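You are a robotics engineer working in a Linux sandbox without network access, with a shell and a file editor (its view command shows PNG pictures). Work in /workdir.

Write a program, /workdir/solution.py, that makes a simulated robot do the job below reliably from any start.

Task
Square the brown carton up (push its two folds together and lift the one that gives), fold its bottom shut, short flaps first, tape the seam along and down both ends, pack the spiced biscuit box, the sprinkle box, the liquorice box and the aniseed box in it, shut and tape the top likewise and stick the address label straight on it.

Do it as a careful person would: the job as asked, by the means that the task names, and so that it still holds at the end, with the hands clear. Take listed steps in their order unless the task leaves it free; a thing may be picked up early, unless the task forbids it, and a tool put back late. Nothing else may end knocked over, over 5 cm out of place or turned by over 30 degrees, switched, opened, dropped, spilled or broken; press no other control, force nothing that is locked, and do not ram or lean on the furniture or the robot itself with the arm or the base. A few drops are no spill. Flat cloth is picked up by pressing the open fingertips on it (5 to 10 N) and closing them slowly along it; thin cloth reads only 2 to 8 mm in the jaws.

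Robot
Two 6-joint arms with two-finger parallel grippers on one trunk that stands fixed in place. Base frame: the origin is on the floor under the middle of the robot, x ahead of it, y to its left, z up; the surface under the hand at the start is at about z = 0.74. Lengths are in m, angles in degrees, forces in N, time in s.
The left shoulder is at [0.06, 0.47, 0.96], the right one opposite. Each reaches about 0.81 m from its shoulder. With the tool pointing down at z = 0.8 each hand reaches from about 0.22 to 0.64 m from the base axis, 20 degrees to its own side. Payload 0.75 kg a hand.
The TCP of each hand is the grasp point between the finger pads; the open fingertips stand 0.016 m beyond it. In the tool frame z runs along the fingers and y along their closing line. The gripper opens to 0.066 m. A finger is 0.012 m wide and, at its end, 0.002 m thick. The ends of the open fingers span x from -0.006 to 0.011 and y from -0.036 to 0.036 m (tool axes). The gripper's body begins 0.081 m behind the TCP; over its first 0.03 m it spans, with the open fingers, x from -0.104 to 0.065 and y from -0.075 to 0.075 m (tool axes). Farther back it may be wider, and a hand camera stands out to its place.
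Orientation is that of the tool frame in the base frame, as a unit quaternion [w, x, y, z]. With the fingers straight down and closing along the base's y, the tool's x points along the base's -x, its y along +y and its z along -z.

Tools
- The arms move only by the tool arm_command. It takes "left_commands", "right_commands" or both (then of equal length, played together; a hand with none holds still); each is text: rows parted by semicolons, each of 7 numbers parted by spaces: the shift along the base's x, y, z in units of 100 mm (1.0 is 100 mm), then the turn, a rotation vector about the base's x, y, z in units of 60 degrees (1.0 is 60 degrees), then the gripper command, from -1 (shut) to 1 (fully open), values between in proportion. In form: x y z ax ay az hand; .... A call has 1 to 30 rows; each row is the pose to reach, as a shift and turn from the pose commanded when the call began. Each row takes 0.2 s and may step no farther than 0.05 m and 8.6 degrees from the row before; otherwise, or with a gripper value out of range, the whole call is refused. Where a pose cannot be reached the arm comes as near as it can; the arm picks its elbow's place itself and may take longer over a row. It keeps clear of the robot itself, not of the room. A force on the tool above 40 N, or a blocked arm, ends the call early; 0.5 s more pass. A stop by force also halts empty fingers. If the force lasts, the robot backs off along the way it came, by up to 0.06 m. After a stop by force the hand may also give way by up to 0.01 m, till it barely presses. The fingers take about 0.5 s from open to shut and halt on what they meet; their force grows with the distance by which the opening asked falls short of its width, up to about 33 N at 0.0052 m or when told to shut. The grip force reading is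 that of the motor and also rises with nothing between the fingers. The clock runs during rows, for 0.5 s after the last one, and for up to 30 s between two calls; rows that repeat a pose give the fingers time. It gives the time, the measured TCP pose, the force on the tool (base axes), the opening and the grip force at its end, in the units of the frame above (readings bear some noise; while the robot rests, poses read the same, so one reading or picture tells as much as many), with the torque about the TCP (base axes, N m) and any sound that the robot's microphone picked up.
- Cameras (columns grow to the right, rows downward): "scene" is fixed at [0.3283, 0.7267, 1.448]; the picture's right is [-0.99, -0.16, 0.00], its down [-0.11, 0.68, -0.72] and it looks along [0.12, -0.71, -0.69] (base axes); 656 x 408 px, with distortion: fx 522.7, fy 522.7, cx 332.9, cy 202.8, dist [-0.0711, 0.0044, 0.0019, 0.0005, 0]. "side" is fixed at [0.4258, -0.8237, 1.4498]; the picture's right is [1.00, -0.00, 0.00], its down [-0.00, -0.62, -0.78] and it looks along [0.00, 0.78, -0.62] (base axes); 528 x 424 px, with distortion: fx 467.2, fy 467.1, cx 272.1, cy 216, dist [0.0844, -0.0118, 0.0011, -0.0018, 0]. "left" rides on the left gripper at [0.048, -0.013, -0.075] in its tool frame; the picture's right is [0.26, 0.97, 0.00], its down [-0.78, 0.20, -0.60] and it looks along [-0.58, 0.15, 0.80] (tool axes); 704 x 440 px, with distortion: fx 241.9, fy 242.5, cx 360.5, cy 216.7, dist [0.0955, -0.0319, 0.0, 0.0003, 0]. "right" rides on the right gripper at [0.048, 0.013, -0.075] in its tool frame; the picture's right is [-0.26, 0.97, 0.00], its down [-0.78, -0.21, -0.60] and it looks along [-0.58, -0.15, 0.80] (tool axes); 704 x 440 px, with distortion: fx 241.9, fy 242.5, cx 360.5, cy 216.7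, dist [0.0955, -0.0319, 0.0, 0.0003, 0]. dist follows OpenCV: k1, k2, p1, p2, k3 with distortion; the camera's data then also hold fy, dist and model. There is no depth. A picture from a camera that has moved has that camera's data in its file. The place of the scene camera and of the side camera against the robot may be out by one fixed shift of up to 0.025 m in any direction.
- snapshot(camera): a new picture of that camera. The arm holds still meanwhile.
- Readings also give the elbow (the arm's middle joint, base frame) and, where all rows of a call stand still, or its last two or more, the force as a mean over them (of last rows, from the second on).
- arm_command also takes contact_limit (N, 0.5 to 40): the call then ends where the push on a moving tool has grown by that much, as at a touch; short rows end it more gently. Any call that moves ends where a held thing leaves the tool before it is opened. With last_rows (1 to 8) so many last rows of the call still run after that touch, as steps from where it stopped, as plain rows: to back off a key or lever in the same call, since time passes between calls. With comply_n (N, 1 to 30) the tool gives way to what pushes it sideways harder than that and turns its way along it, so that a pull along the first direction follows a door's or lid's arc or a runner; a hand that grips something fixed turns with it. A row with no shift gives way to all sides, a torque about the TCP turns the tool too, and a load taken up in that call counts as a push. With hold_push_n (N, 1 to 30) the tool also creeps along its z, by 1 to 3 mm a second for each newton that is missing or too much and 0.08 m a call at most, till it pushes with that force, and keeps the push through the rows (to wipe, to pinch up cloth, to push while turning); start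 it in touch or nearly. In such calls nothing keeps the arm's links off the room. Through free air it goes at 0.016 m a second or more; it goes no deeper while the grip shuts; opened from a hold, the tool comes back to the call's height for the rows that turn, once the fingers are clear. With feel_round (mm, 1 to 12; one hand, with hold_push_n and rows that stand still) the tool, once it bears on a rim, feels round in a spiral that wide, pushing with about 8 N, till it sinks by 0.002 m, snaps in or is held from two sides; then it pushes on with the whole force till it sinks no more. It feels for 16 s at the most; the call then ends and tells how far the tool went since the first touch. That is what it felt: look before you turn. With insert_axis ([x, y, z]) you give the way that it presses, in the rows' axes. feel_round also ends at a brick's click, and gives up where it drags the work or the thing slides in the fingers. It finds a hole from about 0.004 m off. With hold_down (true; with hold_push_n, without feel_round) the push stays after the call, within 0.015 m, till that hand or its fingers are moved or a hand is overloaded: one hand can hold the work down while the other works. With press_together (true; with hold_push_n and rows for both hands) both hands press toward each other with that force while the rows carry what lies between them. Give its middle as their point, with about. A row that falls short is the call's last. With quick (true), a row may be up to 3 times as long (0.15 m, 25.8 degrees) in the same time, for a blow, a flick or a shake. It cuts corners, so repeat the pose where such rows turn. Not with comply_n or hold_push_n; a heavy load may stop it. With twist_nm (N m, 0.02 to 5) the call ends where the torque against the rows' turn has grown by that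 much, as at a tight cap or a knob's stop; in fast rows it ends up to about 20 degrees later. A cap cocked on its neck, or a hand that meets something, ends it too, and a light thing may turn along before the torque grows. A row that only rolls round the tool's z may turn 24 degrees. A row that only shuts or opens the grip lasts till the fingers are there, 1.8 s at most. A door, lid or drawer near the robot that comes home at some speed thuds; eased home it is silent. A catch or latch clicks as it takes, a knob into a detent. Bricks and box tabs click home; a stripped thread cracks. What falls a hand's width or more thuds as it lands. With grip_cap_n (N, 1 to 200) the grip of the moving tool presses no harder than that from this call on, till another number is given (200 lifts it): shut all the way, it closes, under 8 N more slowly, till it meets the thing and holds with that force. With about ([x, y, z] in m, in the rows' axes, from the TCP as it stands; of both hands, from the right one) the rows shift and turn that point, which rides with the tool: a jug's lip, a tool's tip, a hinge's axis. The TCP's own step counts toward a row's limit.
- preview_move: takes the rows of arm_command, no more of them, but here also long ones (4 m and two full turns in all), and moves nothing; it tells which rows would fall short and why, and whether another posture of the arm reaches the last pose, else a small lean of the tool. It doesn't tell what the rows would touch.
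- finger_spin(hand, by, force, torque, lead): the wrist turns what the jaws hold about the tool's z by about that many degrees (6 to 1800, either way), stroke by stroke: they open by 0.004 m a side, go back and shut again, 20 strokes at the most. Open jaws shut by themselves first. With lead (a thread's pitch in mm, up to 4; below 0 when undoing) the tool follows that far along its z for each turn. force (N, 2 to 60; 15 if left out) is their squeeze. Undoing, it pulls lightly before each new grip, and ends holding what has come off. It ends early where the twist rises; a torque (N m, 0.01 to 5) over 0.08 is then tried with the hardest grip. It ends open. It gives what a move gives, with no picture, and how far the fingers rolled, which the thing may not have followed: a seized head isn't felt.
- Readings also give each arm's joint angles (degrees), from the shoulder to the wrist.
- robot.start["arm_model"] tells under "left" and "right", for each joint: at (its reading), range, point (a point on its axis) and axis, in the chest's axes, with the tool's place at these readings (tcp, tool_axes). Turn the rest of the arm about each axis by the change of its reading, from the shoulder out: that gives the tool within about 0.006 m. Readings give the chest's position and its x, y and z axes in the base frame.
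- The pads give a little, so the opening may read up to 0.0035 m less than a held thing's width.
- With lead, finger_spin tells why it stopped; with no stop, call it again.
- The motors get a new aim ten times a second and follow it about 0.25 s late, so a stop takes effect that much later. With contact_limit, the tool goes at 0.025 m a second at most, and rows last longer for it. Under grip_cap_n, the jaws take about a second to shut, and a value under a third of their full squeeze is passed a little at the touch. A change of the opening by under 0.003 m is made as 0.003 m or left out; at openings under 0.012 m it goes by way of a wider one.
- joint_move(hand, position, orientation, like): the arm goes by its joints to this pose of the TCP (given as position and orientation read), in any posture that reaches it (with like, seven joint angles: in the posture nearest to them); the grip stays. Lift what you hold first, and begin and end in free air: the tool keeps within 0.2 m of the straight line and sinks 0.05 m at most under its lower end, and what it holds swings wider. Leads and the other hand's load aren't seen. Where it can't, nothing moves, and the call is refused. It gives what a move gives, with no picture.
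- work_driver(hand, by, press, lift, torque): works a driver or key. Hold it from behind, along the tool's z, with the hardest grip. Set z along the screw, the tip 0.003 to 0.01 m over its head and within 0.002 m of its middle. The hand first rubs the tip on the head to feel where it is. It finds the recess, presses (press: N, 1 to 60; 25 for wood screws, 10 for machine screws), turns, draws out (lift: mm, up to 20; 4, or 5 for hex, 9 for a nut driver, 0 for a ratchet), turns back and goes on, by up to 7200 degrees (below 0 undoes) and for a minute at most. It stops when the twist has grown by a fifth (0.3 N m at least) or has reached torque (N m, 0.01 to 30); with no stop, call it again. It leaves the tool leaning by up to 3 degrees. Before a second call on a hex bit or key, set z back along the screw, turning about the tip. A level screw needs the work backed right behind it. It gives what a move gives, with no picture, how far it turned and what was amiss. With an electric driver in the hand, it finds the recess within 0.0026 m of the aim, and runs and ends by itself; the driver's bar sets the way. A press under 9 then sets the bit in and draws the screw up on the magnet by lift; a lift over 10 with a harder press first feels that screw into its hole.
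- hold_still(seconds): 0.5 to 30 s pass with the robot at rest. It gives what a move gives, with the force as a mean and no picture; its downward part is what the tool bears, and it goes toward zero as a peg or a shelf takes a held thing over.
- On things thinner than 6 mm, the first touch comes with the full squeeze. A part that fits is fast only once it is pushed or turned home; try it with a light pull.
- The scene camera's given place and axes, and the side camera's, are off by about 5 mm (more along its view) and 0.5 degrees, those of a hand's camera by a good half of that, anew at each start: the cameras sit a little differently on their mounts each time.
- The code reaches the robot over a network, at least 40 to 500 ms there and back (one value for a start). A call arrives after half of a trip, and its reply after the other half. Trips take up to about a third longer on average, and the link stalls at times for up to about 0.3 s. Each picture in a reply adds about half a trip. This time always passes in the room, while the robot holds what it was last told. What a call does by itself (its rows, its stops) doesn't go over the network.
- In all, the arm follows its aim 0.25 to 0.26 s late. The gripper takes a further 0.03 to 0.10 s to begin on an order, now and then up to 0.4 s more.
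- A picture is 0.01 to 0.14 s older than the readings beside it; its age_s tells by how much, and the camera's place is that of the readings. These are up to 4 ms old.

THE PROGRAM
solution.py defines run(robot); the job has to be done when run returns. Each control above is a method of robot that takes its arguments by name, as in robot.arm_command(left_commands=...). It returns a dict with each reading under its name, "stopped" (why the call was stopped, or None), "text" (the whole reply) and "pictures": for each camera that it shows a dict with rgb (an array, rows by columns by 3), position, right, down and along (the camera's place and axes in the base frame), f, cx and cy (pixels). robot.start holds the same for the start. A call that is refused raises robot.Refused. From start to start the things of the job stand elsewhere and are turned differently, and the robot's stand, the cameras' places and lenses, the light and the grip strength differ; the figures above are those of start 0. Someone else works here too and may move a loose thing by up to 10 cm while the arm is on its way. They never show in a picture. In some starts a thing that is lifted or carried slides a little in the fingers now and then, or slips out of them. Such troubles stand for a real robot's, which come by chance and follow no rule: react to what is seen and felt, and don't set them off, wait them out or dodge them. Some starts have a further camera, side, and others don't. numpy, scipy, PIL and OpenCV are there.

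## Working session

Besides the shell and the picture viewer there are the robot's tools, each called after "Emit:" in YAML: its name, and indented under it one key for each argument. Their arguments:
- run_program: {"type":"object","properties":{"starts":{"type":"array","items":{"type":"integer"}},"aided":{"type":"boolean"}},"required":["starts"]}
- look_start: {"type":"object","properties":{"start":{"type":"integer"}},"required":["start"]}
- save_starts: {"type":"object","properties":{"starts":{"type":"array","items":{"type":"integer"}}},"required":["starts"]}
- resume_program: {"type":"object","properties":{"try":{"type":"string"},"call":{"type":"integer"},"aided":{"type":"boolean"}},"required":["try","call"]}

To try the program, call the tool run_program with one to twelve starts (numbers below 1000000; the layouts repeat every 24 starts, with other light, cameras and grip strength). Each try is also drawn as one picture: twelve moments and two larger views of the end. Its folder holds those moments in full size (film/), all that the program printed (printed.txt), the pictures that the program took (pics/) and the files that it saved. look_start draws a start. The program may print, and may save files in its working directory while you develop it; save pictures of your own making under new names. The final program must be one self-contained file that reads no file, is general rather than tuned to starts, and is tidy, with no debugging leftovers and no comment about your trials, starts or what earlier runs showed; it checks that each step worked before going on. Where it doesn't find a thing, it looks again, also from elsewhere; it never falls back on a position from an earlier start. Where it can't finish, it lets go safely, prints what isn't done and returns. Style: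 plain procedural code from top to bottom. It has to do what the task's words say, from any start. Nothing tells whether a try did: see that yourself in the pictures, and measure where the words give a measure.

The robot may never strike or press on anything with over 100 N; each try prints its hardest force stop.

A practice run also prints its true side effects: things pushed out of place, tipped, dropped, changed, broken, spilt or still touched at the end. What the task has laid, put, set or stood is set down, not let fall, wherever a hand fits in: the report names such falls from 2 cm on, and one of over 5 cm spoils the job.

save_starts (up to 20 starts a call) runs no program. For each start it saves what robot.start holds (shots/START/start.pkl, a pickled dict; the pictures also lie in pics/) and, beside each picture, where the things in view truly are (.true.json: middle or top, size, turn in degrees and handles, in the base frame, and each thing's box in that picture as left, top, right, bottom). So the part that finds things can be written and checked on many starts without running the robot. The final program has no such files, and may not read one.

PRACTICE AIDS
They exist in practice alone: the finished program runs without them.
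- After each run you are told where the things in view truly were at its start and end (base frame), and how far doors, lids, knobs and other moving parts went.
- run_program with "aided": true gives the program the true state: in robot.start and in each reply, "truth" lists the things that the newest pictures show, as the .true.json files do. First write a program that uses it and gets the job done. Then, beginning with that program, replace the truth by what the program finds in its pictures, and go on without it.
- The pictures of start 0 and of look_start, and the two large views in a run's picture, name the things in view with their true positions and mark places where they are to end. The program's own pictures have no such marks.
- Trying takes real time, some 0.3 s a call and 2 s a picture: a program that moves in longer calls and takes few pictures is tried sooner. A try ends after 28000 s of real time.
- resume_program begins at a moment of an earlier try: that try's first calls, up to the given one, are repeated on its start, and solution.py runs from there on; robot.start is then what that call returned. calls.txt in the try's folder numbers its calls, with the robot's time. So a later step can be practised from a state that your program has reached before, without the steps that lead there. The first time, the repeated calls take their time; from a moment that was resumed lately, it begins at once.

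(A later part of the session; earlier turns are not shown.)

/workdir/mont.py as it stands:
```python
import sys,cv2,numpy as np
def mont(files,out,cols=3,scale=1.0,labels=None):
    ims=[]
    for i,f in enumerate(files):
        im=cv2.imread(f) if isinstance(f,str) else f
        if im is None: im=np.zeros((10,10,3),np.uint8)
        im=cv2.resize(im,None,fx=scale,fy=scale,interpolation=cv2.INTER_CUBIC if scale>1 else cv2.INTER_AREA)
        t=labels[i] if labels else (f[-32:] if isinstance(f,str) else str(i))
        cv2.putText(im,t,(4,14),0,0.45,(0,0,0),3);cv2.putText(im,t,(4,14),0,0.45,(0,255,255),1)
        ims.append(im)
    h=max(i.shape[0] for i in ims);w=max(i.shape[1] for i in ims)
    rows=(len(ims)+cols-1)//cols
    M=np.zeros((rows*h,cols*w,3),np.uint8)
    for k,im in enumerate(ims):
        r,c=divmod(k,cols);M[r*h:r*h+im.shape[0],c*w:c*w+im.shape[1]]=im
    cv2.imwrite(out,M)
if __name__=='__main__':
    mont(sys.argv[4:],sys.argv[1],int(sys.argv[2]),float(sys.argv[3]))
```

```bash
cd /workdir; cat src/mot.py
```

```text
HANDS = ('left', 'right')
OPEN, SHUT = 0.066, 0.0
STICKING = np.array([0.24, 0.42, 0.38, 0.15, 0.11, 0.28])
SAG = np.array([0.0, 2.2, 1.5, 2.5, 1.65, 0.0])
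S = {}


def call(name, **args):
    """One call to the robot; its readings are kept."""
    reply = getattr(S['robot'], name)(**args)
    if 'left_position' in reply:
        S['read'] = reply
    return reply


def read_pose(h):
    return pose(S['read'][h + '_position'], from_quat(S['read'][h + '_orientation']))


def read_joints(h):
    return np.delete(np.array(S['read'][h + '_joint angles']), 2)


def correction(h, q, offset):
    """From where the motors say a hand is to where it is. An offset holds six joint angles and the base's shift."""
    return shifted(fk(h, q + offset[:6]), offset[6:] / 1000) @ inv(fk(h, q))


def tool(h):
    return correction(h, read_joints(h), S['offset'][h]) @ read_pose(h)


def force(h):
    return np.array(S['read'][h + '_ft_force'])


def opening(h):
    return S['read'][h + '_grip_width']


def levers(h, q):
    """How far the TCP rises per radian of each joint."""
    z = fk(h, q)[2, 3]
    return np.array([fk(h, q + d)[2, 3] - z for d in np.eye(6) * 0.1]) / np.radians(0.1)


def postures(h, T):
    return ik(h, shifted(T, -S['offset'][h][6:] / 1000))


def reached(h, q):
    return shifted(fk(h, q), S['offset'][h][6:] / 1000)


def nearest_joints(h, T, near):
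    return min(postures(h, T), key=lambda q: np.abs(q - near).sum(), default=None)


def aim_here(h):
    S['aim'][h], S['q'][h] = tool(h), read_joints(h) + S['offset'][h][:6]


def begin(robot):
    S.clear()
    S.update(robot=robot, read=robot.start, aim={}, sent={}, grip={}, q={}, lead={}, offset={}, mount={})
    for h in HANDS:
        q = read_joints(h)
        S['offset'][h], S['grip'][h], S['lead'][h] = np.zeros(9), OPEN, np.zeros(6)
        S['sent'][h] = fk(h, q + SAG * levers(h, q))
        aim_here(h)
    S['mount'] = {camera: np.zeros(6) for camera in robot.start['pictures']}


def with_allowance(h, T):
    """The pose to command so that the soft, sticky joints come to rest at T."""
    q = nearest_joints(h, T, S['q'][h])
    if q is None:
        return inv(correction(h, S['q'][h] - S['offset'][h][:6], S['offset'][h])) @ T
    S['lead'][h] = np.clip(S['lead'][h] + 2 * (q - S['q'][h]), -STICKING, STICKING)
    S['q'][h] = q
    return fk(h, q - S['offset'][h][:6] + S['lead'][h] + SAG * levers(h, q))


def play(rows, **options):
    """Sends rows of (pose, opening) per hand. False if the motion was cut short."""
    count = len(next(iter(rows.values())))
    for first in range(0, count, 30):
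        texts, sent = {}, {}
        for h, own in rows.items():
            A = B = S['sent'][h]
            lines = []
            for T, w in own[first:first + 30]:
                T = with_allowance(h, T)
                size = max(np.linalg.norm((T - B)[:3, 3]) / 0.0495, np.linalg.norm(rotvec(T[:3, :3] @ B[:3, :3].T)) / 8.5)
                B = between(B, T, 1 / max(size, 1.0))
                row = (*(10 * (B - A)[:3, 3]), *(rotvec(B[:3, :3] @ A[:3, :3].T) / 60), np.clip(w / 0.033 - 1, -1, 1))
                lines.append(' '.join('%.4f' % v for v in row))
            texts[h + '_commands'], sent[h] = ';'.join(lines), B
        reply = call('arm_command', **texts, **options)
        cut = bool(reply['stopped']) or 'out of reach' in reply['text']
        for h, own in rows.items():
            S['aim'][h], S['grip'][h] = own[first:first + 30][-1]
            S['sent'][h] = sent[h]
            q = nearest_joints(h, S['aim'][h], read_joints(h))
            S['q'][h] = S['q'][h] if q is None else q
            if cut:
                S['sent'][h] = read_pose(h)
                aim_here(h)
        if cut:
            return False
    return True


def go(*stations, step=0.04, turn=7.5, rest=0, may_stop=False, **options):
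    """Moves through stations: dicts of hand -> pose and hand_grip -> opening. False if it was stopped and may be."""
    used = [h for h in HANDS if any(h in s or h + '_grip' in s for s in stations)]
    now = {h: (S['aim'][h], S['grip'][h]) for h in used}
    rows = {h: [] for h in used}
    for s in stations:
        goal = {h: (s.get(h, now[h][0]), s.get(h + '_grip', now[h][1])) for h in used}
        n = s.get('rows', 1)
        for h in used:
            A, B = now[h][0], goal[h][0]
            n = max(n, np.linalg.norm(B[:3, 3] - A[:3, 3]) / s.get('step', step),
                    np.linalg.norm(rotvec(B[:3, :3] @ A[:3, :3].T)) / s.get('turn', turn))
        n = int(np.ceil(n - 1e-6))
        for h in used:
            rows[h] += [(between(now[h][0], goal[h][0], k / n), goal[h][1]) for k in range(1, n + 1)]
        now = goal
    for h in used:
        rows[h] += [now[h]] * rest
    done = play(rows, **options)
    if not done and not may_stop:
        raise RuntimeError('a move was cut short: %s' % (S['read']['stopped'] or 'out of reach'))
    return done


def leeway(h, q, poses):
    """The least room to the joints' ends and to a straight wrist while an arm follows poses from the angles q."""
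    least, A = 30.0, reached(h, q)
    for B in poses:
        for s in (0.25, 0.5, 0.75, 1):
            q, before = nearest_joints(h, between(A, B, s), q), q
            if q is None or np.abs(q - before).max() > 60:
                return -1.0
            least = min(least, (q - JOINT_LO).min(), (JOINT_HI - q).min(), abs(q[4]))
        A = B
    return least


def posture(h, T, ahead=()):
    """The best joint angles for a pose from which further poses are to follow, or None."""
    return max(postures(h, T), key=lambda q: min(leeway(h, q, [T, *ahead]), 12) - abs(q[3]) / 100, default=None)


def within_reach(h, T):
    """The pose, drawn toward the shoulder as far as is needed."""
    wrist = T[:3, 3] - T[:3, 2] * HAND - SHOULDER[h]
    spare = np.sqrt(max(0.582 ** 2 - wrist[2] ** 2, 0.01)) / np.linalg.norm(wrist[:2])
    return shifted(T, min(spare - 1, 0) * wrist * [1, 1, 0])


def raised(h, T, height):
    return within_reach(h, shifted(T, max(height - T[2, 3], 0) * UP)) if T[2, 3] < height else T


def travel(goals, height, ahead=None, **last):
    """Lifts hands to a height, swings them there along their joints and lowers them to their goals."""
    up = {h: raised(h, S['aim'][h], height) for h in goals}
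    over = {h: raised(h, T, height) for h, T in goals.items()}
    ends = {}
    for h in goals:
        ends[h] = nearest_joints(h, up[h], S['q'][h]), posture(h, over[h], [goals[h], *(ahead or {}).get(h, ())])
        if ends[h][0] is None or ends[h][1] is None:
            raise RuntimeError('a place is out of reach of the %s arm' % h)
    n = 1
    for h, (a, b) in ends.items():
        way = [fk(h, a + (b - a) * s) for s in np.linspace(0, 1, 9)]
        n = max(n, np.abs(b - a).max() / 12)
        for A, B in zip(way, way[1:]):
            n = max(n, 8 * np.linalg.norm((B - A)[:3, 3]) / 0.04, 8 * np.linalg.norm(rotvec(B[:3, :3] @ A[:3, :3].T)) / 7.5)
    way = [{h: raised(h, reached(h, a + (b - a) * s), height) for h, (a, b) in ends.items()}
           for s in np.linspace(0, 1, int(np.ceil(n)) + 1)[1:]]
    go(up, *[dict(station, step=0.05, turn=8.5) for station in way], dict(goals, step=0.025, **last), rest=1)


def backed(T, distance):
    return shifted(T, -distance * T[:3, 2])


def grasp(h, T, gap=0.05):
    """Goes on to a pose with open fingers and shuts them there."""
    go({h + '_grip': gap, 'rows': 2}, {h: T}, step=0.015, rest=1)
    settle({h: T})
    go({h + '_grip': SHUT, 'rows': 4})
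    return opening(h)


def release(h, distance=0.05, gap=0.04):
    go({h + '_grip': gap, 'rows': 3}, {h: backed(S['aim'][h], distance)}, step=0.02)


def settle(goals, tolerance=0.0015, tries=2):
    """Makes up for the sag and friction of the joints, in free air."""
    for _ in range(tries):
        if max(np.linalg.norm((T - tool(h))[:3, 3]) for h, T in goals.items()) < tolerance:
            return
        for h in goals:
            shift, turn = (tool(h) - S['aim'][h])[:3, 3], tool(h)[:3, :3] @ S['aim'][h][:3, :3].T
            if np.linalg.norm(shift) > 0.008 or np.linalg.norm(rotvec(turn)) > 2.5:
                S['sent'][h] = pose(S['sent'][h][:3, 3] + shift, turn @ S['sent'][h][:3, :3])
                aim_here(h)
        go(steer(goals, gain=0.9, limit=0.05), rest=1)


def camera_pose(view, offset, mount):
    T = view['read'] @ small_pose(mount)
    return T if offset is None else correction(view['camera'], view['q'], offset) @ T


def look(camera):
    view = make_view(call('snapshot', camera=camera)['pictures'][camera])
    view.update(camera=camera, read=view['T'])
    if camera in HANDS:
        view.update(q=read_joints(camera), opening=opening(camera), tool=read_pose(camera))
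    view['T'] = camera_pose(view, S['offset'].get(camera), S['mount'][camera])
    return view


def steer(goals, free=None, gain=0.7, limit=0.004):
    """One step that moves each hand's aim by what it is off its goal; a free direction is left as it is."""
    station = {}
    for h, T in goals.items():
        miss = T[:3, 3] - tool(h)[:3, 3]
        if free is not None:
            miss -= free * (miss @ free)
        turn = np.clip(rotvec(T[:3, :3] @ tool(h)[:3, :3].T) * gain, -700 * limit, 700 * limit)
        A = S['aim'][h]
        station[h] = pose(A[:3, 3] + np.clip(gain * miss, -limit, limit), cv2.Rodrigues(np.radians(turn))[0] @ A[:3, :3])
    return station
```

```bash
cd /workdir; cat src/see.py src/start.py src/sq.py src/stand.py
```

```text
LONG, SHORT, DEEP, CARD = 0.24, 0.17, 0.101, 0.0035
FINGER = np.array([(x, y, z) for z, xs, ys in ((0.018, (-0.008, 0.011), (-0.002, 0.005)),
                                                (-0.035, (-0.011, 0.028), (-0.002, 0.026)),
                                                (-0.062, (-0.014, 0.034), (-0.002, 0.036)))
                   for x in xs for y in ys])
LENS = {h: pose([0.048, 0.013 * m, -0.075], frame([-0.577, -0.1535 * m, 0.802], x=[-0.257 * m, 0.966, 0]))
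        for h, m in MIRROR.items()}


def clear_of_fingers(view):
    """1 where a picture isn't covered by the fingers of its own hand."""
    mask = np.ones(view['rgb'].shape[:2], np.uint8)
    if view['camera'] in HANDS:
        for side in (1, -1):
            c = at(inv(LENS[view['camera']]), (FINGER + [0, view['opening'] / 2, 0]) * [1, side, 1])
            uv = c[:, :2] / np.maximum(c[:, 2:], 0.004) * 1.04 * view['K'][0, 0] + view['K'][:2, 2]
            cv2.fillConvexPoly(mask, cv2.convexHull(uv.astype(np.int32)), 0)
    return cv2.erode(mask, np.ones((11, 11), np.uint8))


def colours(view):
    """Redness, yellowness and brightness of each pixel."""
    if 'colours' not in view:
        f = cv2.GaussianBlur(view['rgb'].astype(np.float32), (0, 0), 0.8) + 4
        view['colours'] = np.log(f[..., 0] / f[..., 1]), np.log(f[..., 1] / f[..., 2]), f.max(2)
        view['clear'] = clear_of_fingers(view).astype(np.float32)
    return view['colours']


def ramp(v, a, b):
    return np.clip((v - a) / (b - a), 0, 1)


def card_colour(view):
    red, yellow, bright = colours(view)
    return (ramp(red, 0.0, 0.1) * ramp(red, 0.55, 0.45) * ramp(yellow, 0.1, 0.18) * ramp(yellow, 0.68, 0.55)
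            * ramp(bright, 30, 50))


def table_colour(view):
    red, yellow, bright = colours(view)
    return ramp(red, 0.03, -0.04) * ramp(yellow, -0.1, -0.03) * ramp(bright, 20, 35)


def warmth(view):
    f = view['rgb'].astype(np.float32)
    return cv2.GaussianBlur(2 * f[..., 0] - f[..., 1] - f[..., 2], (0, 0), 0.6) / 100


def edge_samples(a, b, inward, spacing=0.006):
    """Points along an edge, each with a second point along it and a third inside its face."""
    a, b = np.array(a, float), np.array(b, float)
    P = a + (b - a) * np.linspace(0.07, 0.93, max(3, int(np.linalg.norm(b - a) / spacing)))[:, None]
    return np.stack([P, P + 0.002 * unit(b - a), P + 0.002 * unit(inward)], 1)


def find_edges(view, field, samples, reach, least=0.04):
    """Searches across each edge sample for the steepest rise of a field toward its inside."""
    p, along, inside = np.moveaxis(project(view, samples), 1, 0)
    n = (along - p)[:, ::-1] * [-1, 1]
    n *= (np.sign(((inside - p) * n).sum(1)) / (np.linalg.norm(n, axis=1) + 1e-9))[:, None]
    s = np.arange(-reach - 3, reach + 3.01, 0.5)
    uv = p[:, None] + n[:, None] * s[:, None]
    seen = cv2.erode((sample(view['clear'], uv) > 0.99).astype(np.uint8), np.ones((1, 11), np.uint8), borderValue=0)
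    rise = gaussian_filter1d(sample(field, uv), 1.5 if reach < 10 else 3, axis=1, order=1) * seen
    k = np.clip((rise * (1 - 0.4 * np.abs(s) / reach)).argmax(1), 1, len(s) - 2)
    i = np.arange(len(k))
    a, b, c = rise[i, k - 1], rise[i, k], rise[i, k + 1]
    good = np.flatnonzero((b > least) & (a > 0) & (c > 0))
    at_s = s[k] + np.clip(0.25 * (a - c) / np.minimum(a - 2 * b + c, -1e-6), -0.25, 0.25)
    return good, (p + n * at_s[:, None])[good], n[good]


def edge_misses(view, P, found, T=None):
    good, uv, n = found
    return np.nan_to_num(((project(view, P[good], T) - uv) * n).sum(1), nan=50.0)


def level_pose(x, y, yaw, z=TABLE):
    return pose([x, y, z], rz(np.radians(yaw)))


def flat_outline():
    """The upper outline of the flat carton, about the middle of its lower long wall."""
    low, high, a, d, c = 2 * CARD, 0.0132, LONG / 2, LONG / 2 - SHORT, -LONG / 2 - SHORT
    edges = [edge_samples([-0.05, a + 0.0005, low], [0.05, a + 0.0005, low], [0, -1, 0]),
             edge_samples([-0.05, c - 0.0005, high], [0.05, c - 0.0005, high], [0, 1, 0])]
    for s in (1, -1):
        edges += [edge_samples([s * 0.134, a - 0.003, low], [s * 0.134, d + 0.003, high], [-s, 0, 0]),
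                  edge_samples([s * 0.1372, d - 0.003, high], [s * 0.1372, c + 0.003, high], [-s, 0, 0]),
                  edge_samples([s * 0.055, a - 0.003, low], [s * 0.133, a - 0.003, low], [0, -1, 0]),
                  edge_samples([s * 0.055, c + 0.003, high], [s * 0.137, c + 0.003, high], [0, 1, 0])]
    return np.concatenate(edges)


def calibrate(views, place, doubt=(60, 60, 20)):
    """Fits joint offsets, camera mounts and the flat carton's place to pictures of its outline."""
    cameras = sorted({v['camera'] for v in views})
    outline = flat_outline()
    spread = list(doubt) + [1.2, 0.8, 0.8, 2.5, 2.5, 5, 7, 7, 0.7] * 2
    for camera in cameras:
        spread += [3.5, 3.5, 5, 0.3, 0.3, 0.3] if camera in HANDS else [15, 15, 15, 0.6, 0.6, 0.6]
    spread = np.array(spread)

    def unpack(x):
        x = x * spread
        C = level_pose(place[0] + x[0] / 1000, place[1] + x[1] / 1000, place[2] + x[2])
        return C, dict(zip(HANDS, x[3:21].reshape(2, 9))), dict(zip(cameras, x[21:].reshape(-1, 6)))

    def misses(x):
        C, offset, mount = unpack(x)
        P = at(C, outline[:, 0])
        return [edge_misses(v, P, f, camera_pose(v, offset.get(v['camera']), mount[v['camera']]))
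                for v, f in zip(views, found)]

    x = np.zeros(len(spread))
    for reach in (50, 35, 20, 10, 5, 3):
        C, offset, mount = unpack(x)
        found = []
        for v in views:
            v['T'] = camera_pose(v, offset.get(v['camera']), mount[v['camera']])
            coarse = card_colour(v) * (1 - table_colour(v))
            found.append(find_edges(v, coarse if reach > 8 else warmth(v), at(C, outline), reach))
        for _ in range(3):
            r = np.concatenate(misses(x))
            J = np.array([np.concatenate(misses(x + d)) - r for d in np.eye(len(x)) * 0.01]).T / 0.01
            scale = max(reach / 5, 0.5)
            w = 1 / (1 + (r / scale) ** 2) / (4 * scale) ** 2
            x = x - np.linalg.solve(J.T @ (J * w[:, None]) + np.eye(len(x)), J.T @ (w * r) + x)
    agree = [int((np.abs(r) < 1).sum()) for r in misses(x)]
    return (*unpack(x), agree)


CELL = 0.004
MAP_X, MAP_Y = np.meshgrid(np.arange(0.1, 0.9, CELL), np.arange(-0.76, 0.72, CELL))


def from_above(view, field, z):
    """A field of a picture laid out on a level over the table; 0 where it isn't seen."""
    colours(view)
    return sample(field * view['clear'], project(view, np.stack([MAP_X, MAP_Y, np.full(MAP_X.shape, z)], -1)))


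def best_place(score, shape, reach, yaws):
    """Where a shape (a function of x and y) fits a map best: (fit, x, y, yaw)."""
    n = int(reach / CELL)
    X, Y = np.meshgrid(np.arange(-n, n + 1) * CELL, np.arange(-n, n + 1) * CELL)
    best = (-9.0,)
    for yaw in yaws:
        c, s = np.cos(np.radians(yaw)), np.sin(np.radians(yaw))
        kernel = shape(c * X + s * Y, c * Y - s * X).astype(np.float32)
        fit = cv2.filter2D(score, -1, kernel / np.abs(kernel).sum(), borderType=cv2.BORDER_CONSTANT)
        k = fit.argmax()
        best = max(best, (fit.flat[k], MAP_X.flat[k], MAP_Y.flat[k], yaw))
    return best


def rectangle(length, width, rim):
    def shape(x, y):
        outside = np.maximum(np.abs(x) - length / 2, np.abs(y) - width / 2)
        return (outside < 0) - 1.0 * ((outside >= 0) & (outside < rim))
    return shape


def find_flat_carton(views):
    score = sum(from_above(v, card_colour(v) - table_colour(v), TABLE + 0.01) for v in views)
    fit, x, y, yaw = best_place(np.clip(score, -1, 1), rectangle(0.272, LONG + SHORT, 0.04), 0.31, range(-45, 46, 3))
    return (*at(level_pose(x, y, yaw), [0, SHORT / 2, 0])[:2], yaw) if fit > 0.4 else None


DOWN = frame(-UP, x=[-1, 0, 0])


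def survey_poses(h, target, count):
    """Poses on a hand's own side whose camera sees the target, as unlike in their joints as may be."""
    found = []
    for x in (0.28, 0.38, 0.47):
        for out in (0.17, 0.26):
            for z in (0.93, 1.04):
                place = np.array([x, target[1] - MIRROR[h] * out, z])
                for roll in range(0, 360, 30):
                    for dip in (0, 20):
                        sight = frame(target - place - [0, 0, 0.05], x=rz(np.radians(roll))[:, 0]) @ rx(np.radians(-dip))
                        T = pose(place, sight @ LENS[h][:3, :3].T)
                        q = posture(h, T)
                        if q is not None and 15 < q[4] < 112 and abs(q[3]) < 80 and abs(q[5]) < 120 and T[2, 2] < -0.35:
                            found.append((q, T))
    Q = np.array([q for q, _ in found]) * [1.5, 1, 1, 1, 1, 0.6]
    chosen = [int(np.abs(Q - Q.mean(0)).sum(1).argmin())]
    while len(chosen) < count:
        chosen.append(int(np.linalg.norm(Q[:, None] - Q[chosen], axis=2).min(1).argmax()))
    return [found[k][1] for k in sorted(chosen, key=lambda k: -Q[k, 5])]


def sighting(h, place, target, dip=15):
    """The handiest pose from which a hand's camera at a place sees the target clear of its fingers."""
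    best = (1e9, None)
    for roll in range(0, 360, 15):
        sight = frame(np.subtract(target, place), x=rz(np.radians(roll))[:, 0]) @ rx(np.radians(-dip))
        T = pose(place, sight) @ inv(LENS[h])
        q = posture(h, T)
        if q is not None and 12 < q[4] < 115:
            best = min(best, (np.abs(q - S['q'][h]).sum() + 200 * T[2, 2], roll, T))
    return best[-1]


REST = {h: pose([0.33, -0.3 * m, 1.03], frame([0, 0.15 * m, -1], x=[-0.3, -m, 0])) for h, m in MIRROR.items()}


def survey():
    """Finds the flat carton and calibrates arms and cameras on it."""
    travel(REST, 0.95)
    views = [look(camera) for camera in S['mount']]
    place = find_flat_carton(views)
    middle = at(level_pose(*place), [0, -SHORT / 2, 0])
    for left, right in zip(*[survey_poses(h, middle, 7) for h in HANDS]):
        travel({'left': left, 'right': right}, 0.92)
        views += [look(h) for h in HANDS]
    if TR:
        c = TR['brown carton']
        C, S['offset'], S['mount'], agree = calibrate(views, (*c['centre'][:2], c['yaw'] + 90), (0.4, 0.4, 0.3))
    else:
        C, S['offset'], S['mount'], agree = calibrate(views, place)
    print(np.round(place, 3), agree, {h: o.round(1) for h, o in S['offset'].items()})
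    for h in HANDS:
        aim_here(h)
    travel(REST, 0.92)
    S['C'] = C


CORNER = {'left': np.array([-0.003, 0, 0.016]), 'right': np.array([0.008, 0, 0.016])}


def pusher(h, y, z, lean):
    """A hand leaning outward with a corner of its fingertips at (y, z) of the lying carton."""
    a = np.radians(lean)
    M = frame([0, MIRROR[h] * np.sin(a), -np.cos(a)], x=[0, 1, 0])
    return pose(np.array([0, y, z]) - M @ CORNER[h], M)


def on_arc(C, angle, squeeze=0.003, down=0.0):
    """Both hands on the two folds while the short walls stand at an angle."""
    t = np.radians(angle)
    left, right = np.interp(angle, [25, 60, 100], [15, 32, 53]), np.interp(angle, [25, 55, 100, 135, 150], [20, 5, -30, -32, -22])
    face, past = np.radians(13 - right), 0.012
    y = -LONG / 2 - SHORT * np.cos(t) - 0.003 * np.sin(t) - past * np.sin(face) + squeeze
    z = 0.005 + SHORT * np.sin(t) - past * np.cos(face) - down
    return {'left': C @ pusher('left', LONG / 2 + CARD * np.sin(t) - squeeze, 0.011 * np.sin(np.radians(left)), left),
            'right': C @ pusher('right', y, z, right)}


def push_folds(C, height):
    """Pushes the folds together and lifts the upper one. True once the carton has opened."""
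    across = C[:3, 1]
    start = {'left': C @ pusher('left', LONG / 2 + 0.008, 0.006, 15), 'right': C @ pusher('right', -LONG / 2 - SHORT - 0.012, height, 20)}
    travel({h: shifted(T, 0.1 * UP) for h, T in start.items()}, 0.88)
    settle({h: shifted(T, 0.1 * UP) for h, T in start.items()}, 0.006)
    go({h: shifted(T, 0.02 * UP) for h, T in start.items()}, dict(start, left_grip=0.05, right_grip=0.05, step=0.006), rest=1)
    settle(start, 0.001, 3)
    lift, drag, flat, before = 0.0, [], None, None
    for _ in range(60):
        tips = {h: at(inv(C), at(tool(h), CORNER[h])) for h in HANDS}
        span, push = np.linalg.norm((tips['left'] - tips['right'])[1:]), -force('right') @ across
        if span > LONG + SHORT + 0.004:
            drag = drag[-1:] + [np.clip(push, 0, 8)]
        push -= np.mean(drag or [3])
        if span < LONG + SHORT - 0.008 and lift < 0.04:
            return False
        if flat is None and push > 4 and span < LONG + SHORT + 0.004 and before - span < 0.0007:
            flat = span
        before = span
        if flat and lift > 0.05 and span < flat - 0.005:
            return True
        if flat and (push > 8 or lift < 0.02) and lift < 0.07:
            lift += 0.005 if lift < 0.02 else 0.008
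        station = steer({'left': C @ pusher('left', 0, 0, 15), 'right': C @ pusher('right', 0, height + lift, 20)},
                        free=across, limit=0.008 if flat else 0.002)
        station['left'][2, 3] = S['aim']['left'][2, 3] + np.clip((force('left')[2] - 7) / 2500, -0.0015, 0.0015)
        station['left'][:3, 3] -= across * np.clip(tips['left'][1] - LONG / 2, 0, 0.003) * (force('left') @ across < 22)
        station['right'][:3, 3] += across * np.clip(((13 if lift < 0.07 else 19) - push) / 2000, -0.001, 0.002 + lift / 30)
        if not go(station, rest=1, may_stop=True):
            return False
        show('%.0f %.1f %.0f' % (lift * 1000, span * 1000, push), 1)
    return False


def on_flap(T, bend):
    """The right hand on the upper long flap of the lying tube T, with that flap bent outward."""
    flap = T @ pose([-DEEP / 2, 0, SHORT / 2 + CARD / 2], ry(np.radians(bend)))
    return flap @ pose([0.016 - FLAP, 0, 0], frame(rz(np.radians(25))[:, 0], x=[0, -1, 0]))


def stand_up(T, E):
    """Takes the lying tube T by a flap and rolls it on to its top flaps at E."""
    low = shifted(on_flap(T, 25), -0.012 * UP)
    edge = np.array([RIM + FLAP, 0, -SHORT / 2 - CARD])
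    start, end = at(T, edge), at(E, [-SHORT / 2 - CARD, 0, -RIM - FLAP])
    way = []
    for a in range(10, 91, 10):
        s = min(a / 60, 1)
        R = between(T, E, s)[:3, :3] @ ry(np.radians(a))
        tube = pose(start + s * (end - start) + 0.015 * np.sin(np.pi * s) * UP - R @ edge, R)
        way.append(on_flap(tube, np.interp(a, [0, 60, 90], [25, 20, 0])))
    travel({'right': backed(low, 0.05)}, 1.02, {'right': [low] + way}, right_grip=OPEN)
    go({'right': shifted(low, -0.012 * UP), 'step': 0.012}, {'rows': 1}, {'right': low, 'right_grip': 0.03},
       {'right': on_flap(T, 25), 'right_grip': SHUT, 'rows': 3}, rest=3)
    go(*[{'right': A} for A in way], step=0.02, turn=5, rest=1)
    release('right')
```

```bash
cd /workdir; cat src/flap.py src/turn.py src/tape.py src/dbg.py src/e3.py dry.py t.py build.py sh.py
```

```text
RIM, FLAP, TOP = DEEP / 2, 0.0868, 0.0525
OUT = {h: np.array([0, -m, 0]) for h, m in MIRROR.items()}


def leaning(h, lean):
    """A hand leaning toward its own end of the carton, with its fingers closing across the carton."""
    a = np.radians(lean)
    return frame(-OUT[h] * np.sin(a) - UP * np.cos(a), x=OUT[h])


def on_short_flap(h, E, angle, across, r, lean, aside=0):
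    """Shut fingertips on the outside of the short flap at a hand's own end of the carton E."""
    a, M = np.radians(angle), ry(np.radians(aside)) @ leaning(h, lean)
    p = [across, 0, RIM - CARD] + OUT[h] * (LONG / 2 - r * np.sin(a) + CARD * np.cos(a)) + UP * (r * np.cos(a) + CARD * np.sin(a))
    return E @ pose(p - M @ [np.interp(angle + lean, [85, 95], [-0.003, 0.008]), 0, 0.016], M)


def holding_near_flap(h, E, angle=0):
    hinge = E @ pose([-SHORT / 2 - CARD / 2, 0, RIM], ry(np.radians(angle)))
    return hinge @ pose(0.09 * OUT[h] + (FLAP - 0.014) * UP, leaning(h, 40))


def on_long_flap(h, E, angle, side):
    """Shut fingertips on the outside of the near (side: -1) or far (1) long flap of the carton E."""
    a, M = np.radians(angle), leaning(h, 40)
    p = 0.06 * OUT[h] + [side * (SHORT / 2 - 0.07 * np.sin(a) + CARD * np.cos(a)), 0, RIM + 0.07 * np.cos(a) + CARD * np.sin(a)]
    return E @ pose(p - M @ [0.008, 0, 0.016], M)


def overbend_right_flap(E, floppy):
    """The left hand holds the carton by its near flap while the right one bends its short flap far in."""
    hold, high = holding_near_flap('left', E), E[2, 3] + RIM + FLAP + 0.04
    deep = [on_short_flap('right', E, a, 0, np.interp(a, [90, 150], [0.068, 0.06]), np.interp(a, [60, 175], [25, -12]))
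            for a in range(-25, 166, 10)]
    square = on_short_flap('right', E, 2, 0.05, 0.06, 25)
    outside = shifted(square, E[:3, :3] @ OUT['right'] * 0.05)
    travel({'left': backed(hold, 0.05), 'right': outside if floppy else deep[0]}, high, {'left': [hold], 'right': deep}, right_grip=SHUT)
    grasp('left', hold)
    if floppy:
        first = [on_short_flap('right', E, a, -0.066, 0.068, 25, 20) for a in range(-25, 76, 10)]
        go({'right': square, 'step': 0.012}, {'right': square, 'rows': 2}, {'right': first[0]})
        dprint('sq')
        go(*[{'right': T} for T in first + first[:3:-1]], step=0.012)
        dprint('first')
        deep = deep[4:]
    go(*[{'right': T} for T in deep[:-8]], step=0.012)
    dprint('R90')
    go(*[{'right': T} for T in deep[-8:]], step=0.012, rest=2)
    dprint('Rmax')
    go(*[{'right': T} for T in deep[:-12:-1]], step=0.015)
    release('left')
    dprint('Rrest')


def fold_the_rest(E):
    """The left hand holds its short flap down until the near long flap lies over it; then the far flap follows."""
    high = E[2, 3] + RIM + FLAP + 0.04
    near = [holding_near_flap('right', E, a) for a in range(0, 51, 10)]
    short = [on_short_flap('left', E, a, 0.015, np.interp(a, [30, 90], [0.065, 0.05]), np.interp(a, [0, 80], [30, 45]))
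             for a in range(-25, 106, 10)]
    travel({'left': short[0], 'right': backed(near[0], 0.05)}, high, {'left': short, 'right': near}, left_grip=SHUT)
    grasp('right', near[0])
    go(*[{'left': T} for T in short], step=0.01, rest=1)
    dprint('L')
    go(*[{'right': T} for T in near], turn=4, rest=1)
    dprint('near')
    go({'left': backed(short[-1], 0.07)})
    far = [on_long_flap('left', E, a, 1) for a in range(-25, 96, 10)]
    travel({'left': far[0]}, high, {'left': far})
    go(*[{'left': T} for T in far], step=0.01, rest=1)
    dprint('far')
    go({'right': near[2]}, turn=5)
    release('right', gap=0.03)
    last = [on_long_flap('right', E, a, -1) for a in range(5, 96, 10)]
    travel({'right': last[0]}, high, {'right': last}, right_grip=SHUT)
    go(*[{'right': T} for T in last], step=0.01, rest=2)
    dprint('both')
    go(*[{'left': far[k - 1], 'right': last[k - 1]} for k in range(-1, -7, -1)], step=0.015)
    dprint('rest')


END = LONG / 2 + CARD


def pinching(F, tilt, gap):
    """Both hands with open fingertips at the end walls of a carton, on the y axis of F."""
    goals, t = {}, np.radians(tilt)
    for h in HANDS:
        M = frame(-OUT[h] * np.cos(t) - UP * np.sin(t), x=-UP)
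        goals[h] = F @ pose(OUT[h] * (END + gap) - M @ [np.interp(tilt, [-5, 5], [0.008, -0.003]), 0, 0.016], M)
    return goals


def carry(way, high):
    """Pinches the carton between the hands and takes it along a way of (pinch frame, tilt)."""
    (first, tilt), (last, last_tilt) = way[0], way[-1]
    stations = [pinching(F, t, -0.018) for F, t in way]
    travel(pinching(first, tilt, 0.035), high, {h: [s[h] for s in stations] for h in HANDS}, left_grip=OPEN, right_grip=OPEN)
    settle(pinching(first, tilt, 0.035), 0.003)
    go(pinching(first, tilt, 0.01), dict(stations[0], step=0.007), rest=1)
    dprint('pinched')
    go(*stations[1:], step=0.015, turn=6, rest=2)
    dprint('carried')
    go(dict(pinching(last, last_tilt, 0.008), step=0.007), pinching(last, last_tilt, 0.04))


def shove(E, goal):
    """Slides the carton from E to a goal."""
    lift = pose([0, 0, max(TABLE + 0.08 - E[2, 3], -0.01)])
    carry([(E @ lift, 50), (goal @ lift, 50)], E[2, 3] + 0.15)


def turn_over(E, goal):
    """Lifts the carton that stands on its top flaps at E, rolls it over and sets it down on its bottom at a goal."""
    start, end = E @ pose([0, 0, -0.018]), goal @ pose([0, 0, 0.018])
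    way = [(start @ pose([0, 0, 0], ry(np.pi)), -30)]
    for s in np.linspace(0, 1, 13):
        F = between(start, end, s) @ pose([0, 0, 0], ry(np.pi * (1 - s)))
        F[2, 3] = TABLE + np.interp(s, [0, 0.15, 0.45, 0.8, 1], [0.15, 0.18, 0.18, 0.14, 0.11])
        way.append((F, np.interp(s, [0, 0.3, 0.7, 1], [-20, 0, 0, 20])))
    carry(way + [(shifted(end, -0.003 * UP), 25)], E[2, 3] + 0.12)


ROLLER, ROLLER_RADIUS = np.array([0.143, -0.049, 0.0]), 0.012
ON_HANDLE = pose([-0.05, -0.016, -0.005], frame([-0.14, 0, -1], x=[-1, 0, 0]))


def gun_at(E, along, height, angle):
    """The gun across the seam of the carton E, with its roller's axis there and its handle raised by an angle."""
    a = np.radians(angle)
    M = frame([-1, 0, 0], x=[0, -np.cos(a), -np.sin(a)])
    return E @ pose([0, along, TOP + height] - M @ ROLLER, M)


def on_both_flaps(E, along, height):
    M = leaning('left', 40)
    return E @ pose([0, along, TOP + height] - M @ [0.008, 0, 0.016], M)


# ---- development only ----
import pickle, os, sys
np.set_printoptions(precision=4, suppress=True, linewidth=200)
TR = {}
_call = call
NCALL = [0]
def call(name, **args):
    r = _call(name, **args)
    NCALL[0] += 1
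    if name in ('arm_command','joint_move'):
        if r['stopped']: print('  STOP', NCALL[0], r['stopped'])
        for l in r['text'].split('\n'):
            if not any(l.startswith(k) for k in ('stop','time','left_','right_','chest','left joints','right joints')): print('  TEXT', NCALL[0], l[:200])
    for t in r.get('truth', []) or []:
        TR[t['name']] = dict(t, t=NCALL[0])
    return r
def dbegin(robot):
    begin(robot)
    for t in robot.start.get('truth', []) or []:
        TR[t['name']] = dict(t, t=0)
    if RESUME is not None:
        st = pickle.loads(RESUME)
        S.update(st['S']); NCALL[0] = st['n']
        for k, v in st['TR'].items(): TR.setdefault(k, v)
def mark(name):
    pickle.dump({'S': {k: v for k, v in S.items() if k not in ('robot', 'read')}, 'n': NCALL[0], 'TR': TR}, open('mark_%s.pkl' % name, 'wb'))
    print('MARK', name, NCALL[0], 't=%.0f' % S['read']['time'])
def ang(n):
    t = TR.get('brown carton ' + n)
    return '?' if t is None else ('%.1f' % t['now'] if t['now'] < 9 else '%.0f' % t['now']) + ('' if t['t'] == NCALL[0] else '~')
def cs():
    c = TR['brown carton']
    return 'C%s y%.0f t%.0f%s wall L%s R%s | bot L%s R%s F%s B%s | top L%s R%s F%s B%s' % (c['centre'], c['yaw'], c['tilt'], '' if c['t'] == NCALL[0] else '~', ang('left wall'), ang('right wall'), *[ang(s + ' ' + e + ' flap') for e in ('bottom', 'top') for s in ('left', 'right', 'front', 'back')])
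def hs(h):
    T = tool(h); A = S['aim'][h]
    return '%s p%s e%s r%s F%s w%.1f' % (h[0], np.round(T[:3, 3], 3), np.round((T - A)[:3, 3] * 1000).astype(int), np.round(rotvec(T[:3, :3] @ A[:3, :3].T), 1), np.round(force(h)).astype(int), opening(h) * 1000)
def wait(s): return call('hold_still', seconds=s)

LOG=[]
_play=play
def play(rows,**o):
    ok=_play(rows,**o)
    if ok:
        for h in rows: LOG.append((h,S['q'][h]-S['offset'][h][:6],S['lead'][h].copy(),read_joints(h),force(h),S['read']['time'],S['sent'][h].copy(),np.array(S['read'][h+'_ft_torque']),read_pose(h)))
    return ok
def dump(): pickle.dump(LOG,open('log.pkl','wb'))
HIST=[]
def show(n,quiet=0):
    C=S['C'];c=TR['brown carton']
    s=' '.join([str(n),*['%s %s F%s'%(h[0],(at(inv(C),at(tool(h),CORNER[h]))*1000).round().astype(int),force(h).round().astype(int)) for h in HANDS],'w',ang('left wall'),str(c['tilt']),str(c['centre']),str(c['yaw'])])
    HIST.append(s)
    if not quiet: print(s)
    else: open('hist.txt','w').write('\n'.join(HIST))
def body():
    """true pose of the tube's middle from the walls' and flaps' centres"""
    g=lambda n:np.array(TR['brown carton '+n]['centre']) if 'brown carton '+n in TR else None
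    return g
def trueE(z=None):
    c=TR['brown carton'];w=TR['brown carton left wall']['now']
    F=level_pose(*c['centre'][:2],c['yaw']+90,c['centre'][2] if z is None else z)
    return F@pose([0.0868,0,0])
def fl(): return 'C%s y%.0f t%.0f w%s L%s R%s F%s B%s'%(TR['brown carton']['centre'],TR['brown carton']['yaw'],TR['brown carton']['tilt'],ang('left wall'),*[ang(s+' '+S.get('end','bottom')+' flap') for s in ('left','right','front','back')])
def ff(): return 'F%s%s'%(force('left').round().astype(int),force('right').round().astype(int))
def gunpose():
    g=TR['blue tape gun'];c=np.array(g['centre']);T=tool('right')@inv(ON_HANDLE)
    d=unit(c-np.array(g['handles'][0]));Z=unit(T[:3,2]-d*(d@T[:3,2]))
    X=rot(Z,-np.degrees(np.arctan2(0.0175,0.0935)))@d
    return pose(c,frame(Z,x=X))
def gs():
    if TR['blue tape gun']['t']!=NCALL[0]: return 'gun~'
    D=inv(tool('right')@inv(ON_HANDLE))@gunpose()
    return 'gun d%s r%s tilt%s w%.1f'%((D[:3,3]*1000).round().astype(int),rotvec(D[:3,:3]).round(1),TR['blue tape gun']['tilt'],opening('right')*1000)
def dprint(n): print(n,fl(),ff())
def part1(E,G):
    H=G@ON_HANDLE
    travel({'right':backed(H,0.06)},0.95,right_grip=0.05)
    print(grasp('right',H));look('right');gp()
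    go({'right':shifted(H,0.03*UP)},step=0.01,rest=2);gp()
    e=END+ROLLER_RADIUS
    P=[(-e-0.015,-0.045,92),(-e,-0.045,92),(-e,0.012,92),(-0.06,0.012,85),(0.05,0.012,70),(e,0.012,50),(e,-0.05,42),(e,-0.05,65)]
    way=[gun_at(E,*p)@ON_HANDLE for p in P]
    travel({'left':on_both_flaps(E,0.02,0.08)},1.03,left_grip=OPEN)
    settle({'left':on_both_flaps(E,0.02,0.08)})
    go({'left':on_both_flaps(E,0.02,-0.006)},step=0.012,rest=2);dprint('press')
    travel({'right':gun_at(E,-e-0.02,0.02,92)@ON_HANDLE},1.1,{'right':way});gp();look('right');look('side')
    return way
def gp():
    if TR: print(gs(),ff())
def run(robot):
    dbegin(robot)
    shove(trueE(TABLE+0.1365),level_pose(0.35,-0.1,16,TABLE+0.1365));dprint('shoved')
    travel(REST,1.03)
    E=trueE(TABLE+0.1365);S['E']=E;print(E[:3,3]);mark('placed')
    part1(E,level_pose(0.459,-0.393,-10,0.769));mark('gun')
"""kinematic dry run: exec(open('dry.py').read()) after setting PARTS"""
import sys,pickle
import numpy as np
exec(''.join(open('/workdir/src/%s.py'%p).read() for p in PARTS))
np.set_printoptions(precision=3,suppress=True,linewidth=200)
RESUME=None
def box(x,y,z,n=4): return np.array([(a,b,c) for a in np.linspace(*x,n) for b in np.linspace(*y,n) for c in np.linspace(*z,n)])
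def hand_cloud(w):
    f=[(x,s*(w/2+y),0.016-d) for d in np.linspace(0,0.085,8) for x in (-0.003-d*0.4*min(1,0.05/(d+1e-9)),0.008+d*0.27) for y in (0,0.002+d*0.4) for s in (1,-1)]
    cyl=[(r*np.cos(a),r*np.sin(a),z) for z,r in ((-0.1,0.033),(-0.12,0.033),(-0.14,0.033),(-0.16,0.035),(-0.18,0.04),(-0.2,0.04),(-0.23,0.035)) for a in np.arange(12)*np.pi/6]
    return np.vstack([f,cyl,box((-0.025,0.025),(-0.075,0.075),(-0.095,-0.075),7),box((0.03,0.063),(-0.025,0.025),(-0.1,-0.072)),box((-0.12,-0.05),(-0.022,0.022),(-0.14,-0.095),5)])
class Dry:
    class Refused(Exception): pass
    def __init__(s,q=None):
        s.q=q or {'left':np.array([52.3,19,67.7,0.1,94.7,52.1]),'right':np.array([41.6,12.6,89.7,0.1,79.1,41.4])}
        s.cmd={h:fk(h,s.q[h]+SAG*levers(h,s.q[h])) for h in HANDS};s.w={h:0.066 for h in HANDS};s.t=0;s.n=0;s.log=[];s.start=s.reply();s.start['pictures']={};s.obst=None
    def reply(s,text=''):
        r={'time':s.t,'stopped':None,'text':text}
        for h in HANDS:
            T=fk(h,s.q[h]);r.update({h+'_position':T[:3,3],h+'_orientation':to_quat(T[:3,:3]),h+'_joint angles':np.insert(s.q[h],2,0),h+'_ft_force':np.zeros(3),h+'_ft_torque':np.zeros(3),h+'_grip_width':max(s.w[h],0.003),h+'_finger_force':0})
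        return r
    def hold_still(s,seconds): s.t+=seconds;return s.reply()
    def cloud(s,h):
        T,e,w=fk(h,s.q[h],True)
        ring=np.array([[1,0,0],[-1,0,0],[0,1,0],[0,-1,0],[0,0,1],[0,0,-1]])*0.035
        return np.vstack([at(T,hand_cloud(s.w[h])),(np.linspace(e,w,10)[:,None]+ring).reshape(-1,3)])
    def arm_command(s,**a):
        from scipy.spatial import cKDTree
        rows={h:np.array([[float(v) for v in r.split()] for r in a[h+'_commands'].split(';')]) for h in HANDS if h+'_commands' in a}
        A=dict(s.cmd);s.n+=1;bad=''
        for k in range(len(next(iter(rows.values())))):
            for h,R in rows.items():
                r=R[k];T=pose(A[h][:3,3]+r[:3]/10,cv2.Rodrigues(np.radians(r[3:6]*60))[0]@A[h][:3,:3]);s.cmd[h]=T;s.w[h]=(r[6]+1)*0.033
                c=ik(h,T);q0=s.q[h]+SAG*levers(h,s.q[h]);q=min(c,key=lambda q:np.abs(q-q0).sum(),default=None)
                if q is None or np.abs(q-q0).max()>70:
                    print('DRY: %s unreachable/jump call %d row %d'%(h,s.n,k),T[:3,3],q0.round(),None if q is None else q.round());return s.reply('out of reach')
                s.q[h]=q-SAG*levers(h,q)
            P={h:s.cloud(h) for h in HANDS};e={'n':s.n,'hh':cKDTree(P['left']).query(P['right'])[0].min()}
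            for h in HANDS:
                q=s.q[h];p=P[h];w=fk(h,q,True)[2];body=p[64:]
                e[h]=(np.minimum(q-JOINT_LO,JOINT_HI-q).min(),abs(q[4]),0.604-np.linalg.norm(w-SHOULDER[h]),body[:,2].min()-TABLE,np.maximum(p[:,0]-0.15,p[:,2]-0.85).min(),q.copy(),fk(h,q),s.w[h])
            s.log.append(e);s.t+=0.2
        s.t+=1
        return s.reply()
    def report(s,name):
        L=s.log;s.log=[]
        if not L: return
        print('%-10s calls %d rows %d hand-hand %.0f |'%(name,len({e['n'] for e in L}),len(L),1000*min(e['hh'] for e in L)),*['%s lim %.0f q5 %.0f reach %.0f table %.0f deck %.0f |'%(h[0],*[min(e[h][i] for e in L)*m for i,m in enumerate((1,1,1000,1000,1000))]) for h in HANDS])
        return L
def show(*a): pass
def dprint(*a): pass
PARTS='kin cam mot see start sq stand flap turn tape e3'.split()
exec(open('dry.py').read())
TR={};look=lambda c:0
R=Dry();begin(R)
try:
    travel(REST,1.05);R.report('rest')
    E=level_pose(0.35,-0.1,16,TABLE+0.1365)
    shove(level_pose(0.352,-0.077,27,TABLE+0.1365),E);travel(REST,1.03);R.report('shove')
    way=part1(E,level_pose(0.459,-0.393,-10,0.769));R.report('gun');print(S['q']['right'])
    for k,T in enumerate(way):
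        if k==4: travel({'left':shifted(REST['left'],[0.05,0.15,0])},1.0)
        go({'right':T})
    R.report('tape');travel(REST,1.1);R.report('rest')
    P=level_pose(0.36,0.06,0,TABLE+0.0525)
    turn_over(E,P);R.report('turn');travel(REST,1.0);R.report('rest')
    shove(P,level_pose(0.35,-0.1,16,TABLE+0.0525));R.report('shove');travel(REST,1.0);R.report('rest')
except RuntimeError as e: print(e);R.report('fail')
import sys,glob,os
# usage: build.py part1 part2 ... [@run:mark]
parts=[a for a in sys.argv[1:] if not a.startswith('@')]
res=[a[1:] for a in sys.argv[1:] if a.startswith('@')]
s=''.join(open('/workdir/src/%s.py'%p).read() for p in parts)
if 'dbg' in parts:
    b=None
    if res:
        r,m=res[0].split(':')
        d=glob.glob('/workdir/runs/%03d_*'%int(r))[0]
        b=open(glob.glob(d+'/**/mark_%s.pkl'%m,recursive=True)[0],'rb').read()
        import pickle; print('resume',os.path.basename(d),pickle.loads(b)['n'])
    s+='\nRESUME = %r\n'%b
open('/workdir/solution.py','w').write(s)
compile(s,'solution.py','exec')
# usage: sh.py run cols scale [index list or camera filter]
from dev import *
d=sorted(glob.glob('runs/%03d_*'%int(sys.argv[1].split(':')[0])))
if ':' in sys.argv[1]: d=[x for x in d if x.endswith('start'+sys.argv[1].split(':')[1])]
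d=d[0]
fs=[f for f in sorted(glob.glob(d+'/pics/*.png')) if '/000_' not in f]
sel=sys.argv[4:]
if sel and sel[0]=='film': fs=sorted(glob.glob(d+'/film/*.png'));sel=sel[1:]
if sel and sel[0]=='own': fs=sorted(glob.glob(d+'/*.png')+glob.glob(d+'/*.jpg'));fs=[f for f in fs if 'film' not in f];sel=sel[1:]
if sel and not sel[0].lstrip('-').replace(':','').replace('-','').isdigit(): fs=[f for f in fs if sel[0] in os.path.basename(f)];sel=sel[1:]
if sel:
    o=[]
    for s in sel:
        if ':' in s: o+=fs[slice(*[int(x) if x else None for x in s.split(':')])]
        else: o.append(fs[int(s)])
    fs=o
print(len(fs))
mont([gam(cv2.imread(f),0.75) for f in fs],'v/a.png',int(sys.argv[2]),float(sys.argv[3]),[os.path.basename(f) for f in fs])
```

```bash
cd /workdir; ls runs/062_start18 runs/062_start18/pics | head -40; cat dev.py | head -60; cat runs/062_start18/printed.txt | tail -20; python3 sh.py 62 2 1.0
```

```text
runs/062_start18:
calls.txt
film
film.png
mark_gun.pkl
mark_placed.pkl
pics
printed.txt
solution.py

runs/062_start18/pics:
141_right.json
141_right.png
150_right.json
150_right.png
151_side.json
151_side.png
import sys,json,glob,pickle,os,re
import numpy as np, cv2
exec(open('/workdir/src/kin.py').read()+open('/workdir/src/cam.py').read())
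from mont import mont
np.set_printoptions(precision=4,suppress=True,linewidth=200)
def loadview(f):
    p=json.load(open(f[:-4]+'.json')); p['rgb']=cv2.imread(f)[:,:,::-1]
    return make_view(p)
def ortho(v,T,xr,yr,res,z=0):
    xs=np.arange(xr[0],xr[1],res);ys=np.arange(yr[1],yr[0],-res)
    X,Y=np.meshgrid(xs,ys);P=at(T,np.stack([X,Y,0*X+z],-1))
    return sample(v['rgb'],project(v,P))
def grid(im,xr,yr,res,step=0.02):
    im=im.copy()
    for x in np.arange(np.ceil(xr[0]/step)*step,xr[1],step):
        u=int(round((x-xr[0])/res)); im[::4,min(u,im.shape[1]-1)]=(255,255,255); cv2.putText(im,'%d'%round(x*1000),(u+2,im.shape[0]-4),0,0.4,(255,255,0),1)
    for y in np.arange(np.ceil(yr[0]/step)*step,yr[1],step):
        u=int(round((yr[1]-y)/res)); im[min(u,im.shape[0]-1),::4]=(255,255,255); cv2.putText(im,'%d'%round(y*1000),(2,u-2),0,0.4,(255,255,0),1)
    return im
def gam(im,g=0.6): return (255*(im/255.)**g).astype('uint8')
def truth(s):
    th={}
    for k in (s%24,s%24+24):
        for f in glob.glob(f'/workdir/shots/{k}/pics/*.true.json'):
            for t in json.load(open(f))['things']: th.setdefault(t['name'],t)
    return th
def startviews(s):
    d=pickle.load(open(f'/workdir/shots/{s}/start.pkl','rb'))
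    return {c:make_view(p) for c,p in d['pictures'].items()}
def scatter(series,out,cols=3,size=(380,260)):
    ims=[]
    for name,x,y in series:
        im=np.full((size[1],size[0],3),255,np.uint8);x=np.array(x,float);y=np.array(y,float)
        x0,x1,y0,y1=x.min(),x.max()+1e-9,y.min(),y.max()+1e-9
        f=lambda a,b:(int(20+(a-x0)/(x1-x0)*(size[0]-40)),int(size[1]-20-(b-y0)/(y1-y0)*(size[1]-45)))
        cv2.line(im,f(x0,0),f(x1,0),(200,200,200));cv2.line(im,f(0,y0),f(0,y1),(200,200,200))
        for a,b in zip(x,y): cv2.circle(im,f(a,b),2,(200,0,0),-1)
        cv2.putText(im,'x %.3g..%.3g  y %.3g..%.3g'%(x0,x1,y0,y1),(4,size[1]-4),0,0.4,(0,0,0),1)
        ims.append(im)
    mont(ims,out,cols,1.0,[s[0] for s in series])
def flat_lines(C):
    L=[]
    def rect(x0,x1,y0,y1,z0,z1):
        P=[[x0,y0,z0],[x1,y0,z0],[x1,y1,z1],[x0,y1,z1]]
        for i in range(4): L.append(at(C,np.linspace(P[i],P[(i+1)%4],30)))
    rect(-0.0505,0.0505,0.12,-0.05,0.007,0.013);rect(-0.0505,0.0505,-0.05,-0.29,0.0135,0.0135)
    for s in (1,-1):
        rect(s*0.0505,s*0.134,0.117,-0.047,0.007,0.013);rect(s*0.0505,s*0.138,-0.053,-0.287,0.0135,0.0135)
    return L
def draw(v,L,col=(255,0,0),im=None,T=None,sc=1):
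    im=cv2.resize(v['rgb'],None,fx=sc,fy=sc,interpolation=cv2.INTER_CUBIC) if im is None else im
    for l in L:
        p=(project(v,l,T)+0.5)*sc-0.5
        for a,b in zip(p[:-1],p[1:]):
            if np.isfinite(a).all() and np.isfinite(b).all() and np.abs([a,b]).max()<5000: cv2.line(im,tuple(np.round(a*16).astype(int)),tuple(np.round(b*16).astype(int)),col,1,cv2.LINE_AA,4)
    return im
pinched C[0.277, -0.119, 0.876] y-64 t90 w90 L87 R87 F44 B48 F[-8 16  1][11 -7 -2]
carried C[0.275, -0.126, 0.876] y-74 t90 w90 L87 R87 F44 B48 F[-8 16  2][  9 -11  -2]
shoved C[0.274, -0.123, 0.876] y-74 t90 w90 L87 R87 F44 B48~ F[ 2 -5 -1][-2  0 -1]
[ 0.3574 -0.0991  0.8765]
MARK placed 101 t=228
0.0216
gun d[-1  1  0] r[-0.   0.1 -1.6] tilt0 w21.6 F[ 2 -1  0][-2  0  0]
gun d[-1  2 -8] r[-1.3  7.3 -0.3] tilt8 w21.6 F[ 2 -2  1][ 4  1 -6]
press C[0.274, -0.123, 0.876] y-74 t90 w90 L89 R89 F76 B75 F[ 0  0 10][ 3  2 -6]
gun d[ -7   1 -44] r[-10.2  44.3   4.5] tilt136 w21.6 F[-1  0 10][ 4  3 -4]
MARK gun 116 t=259
3
```

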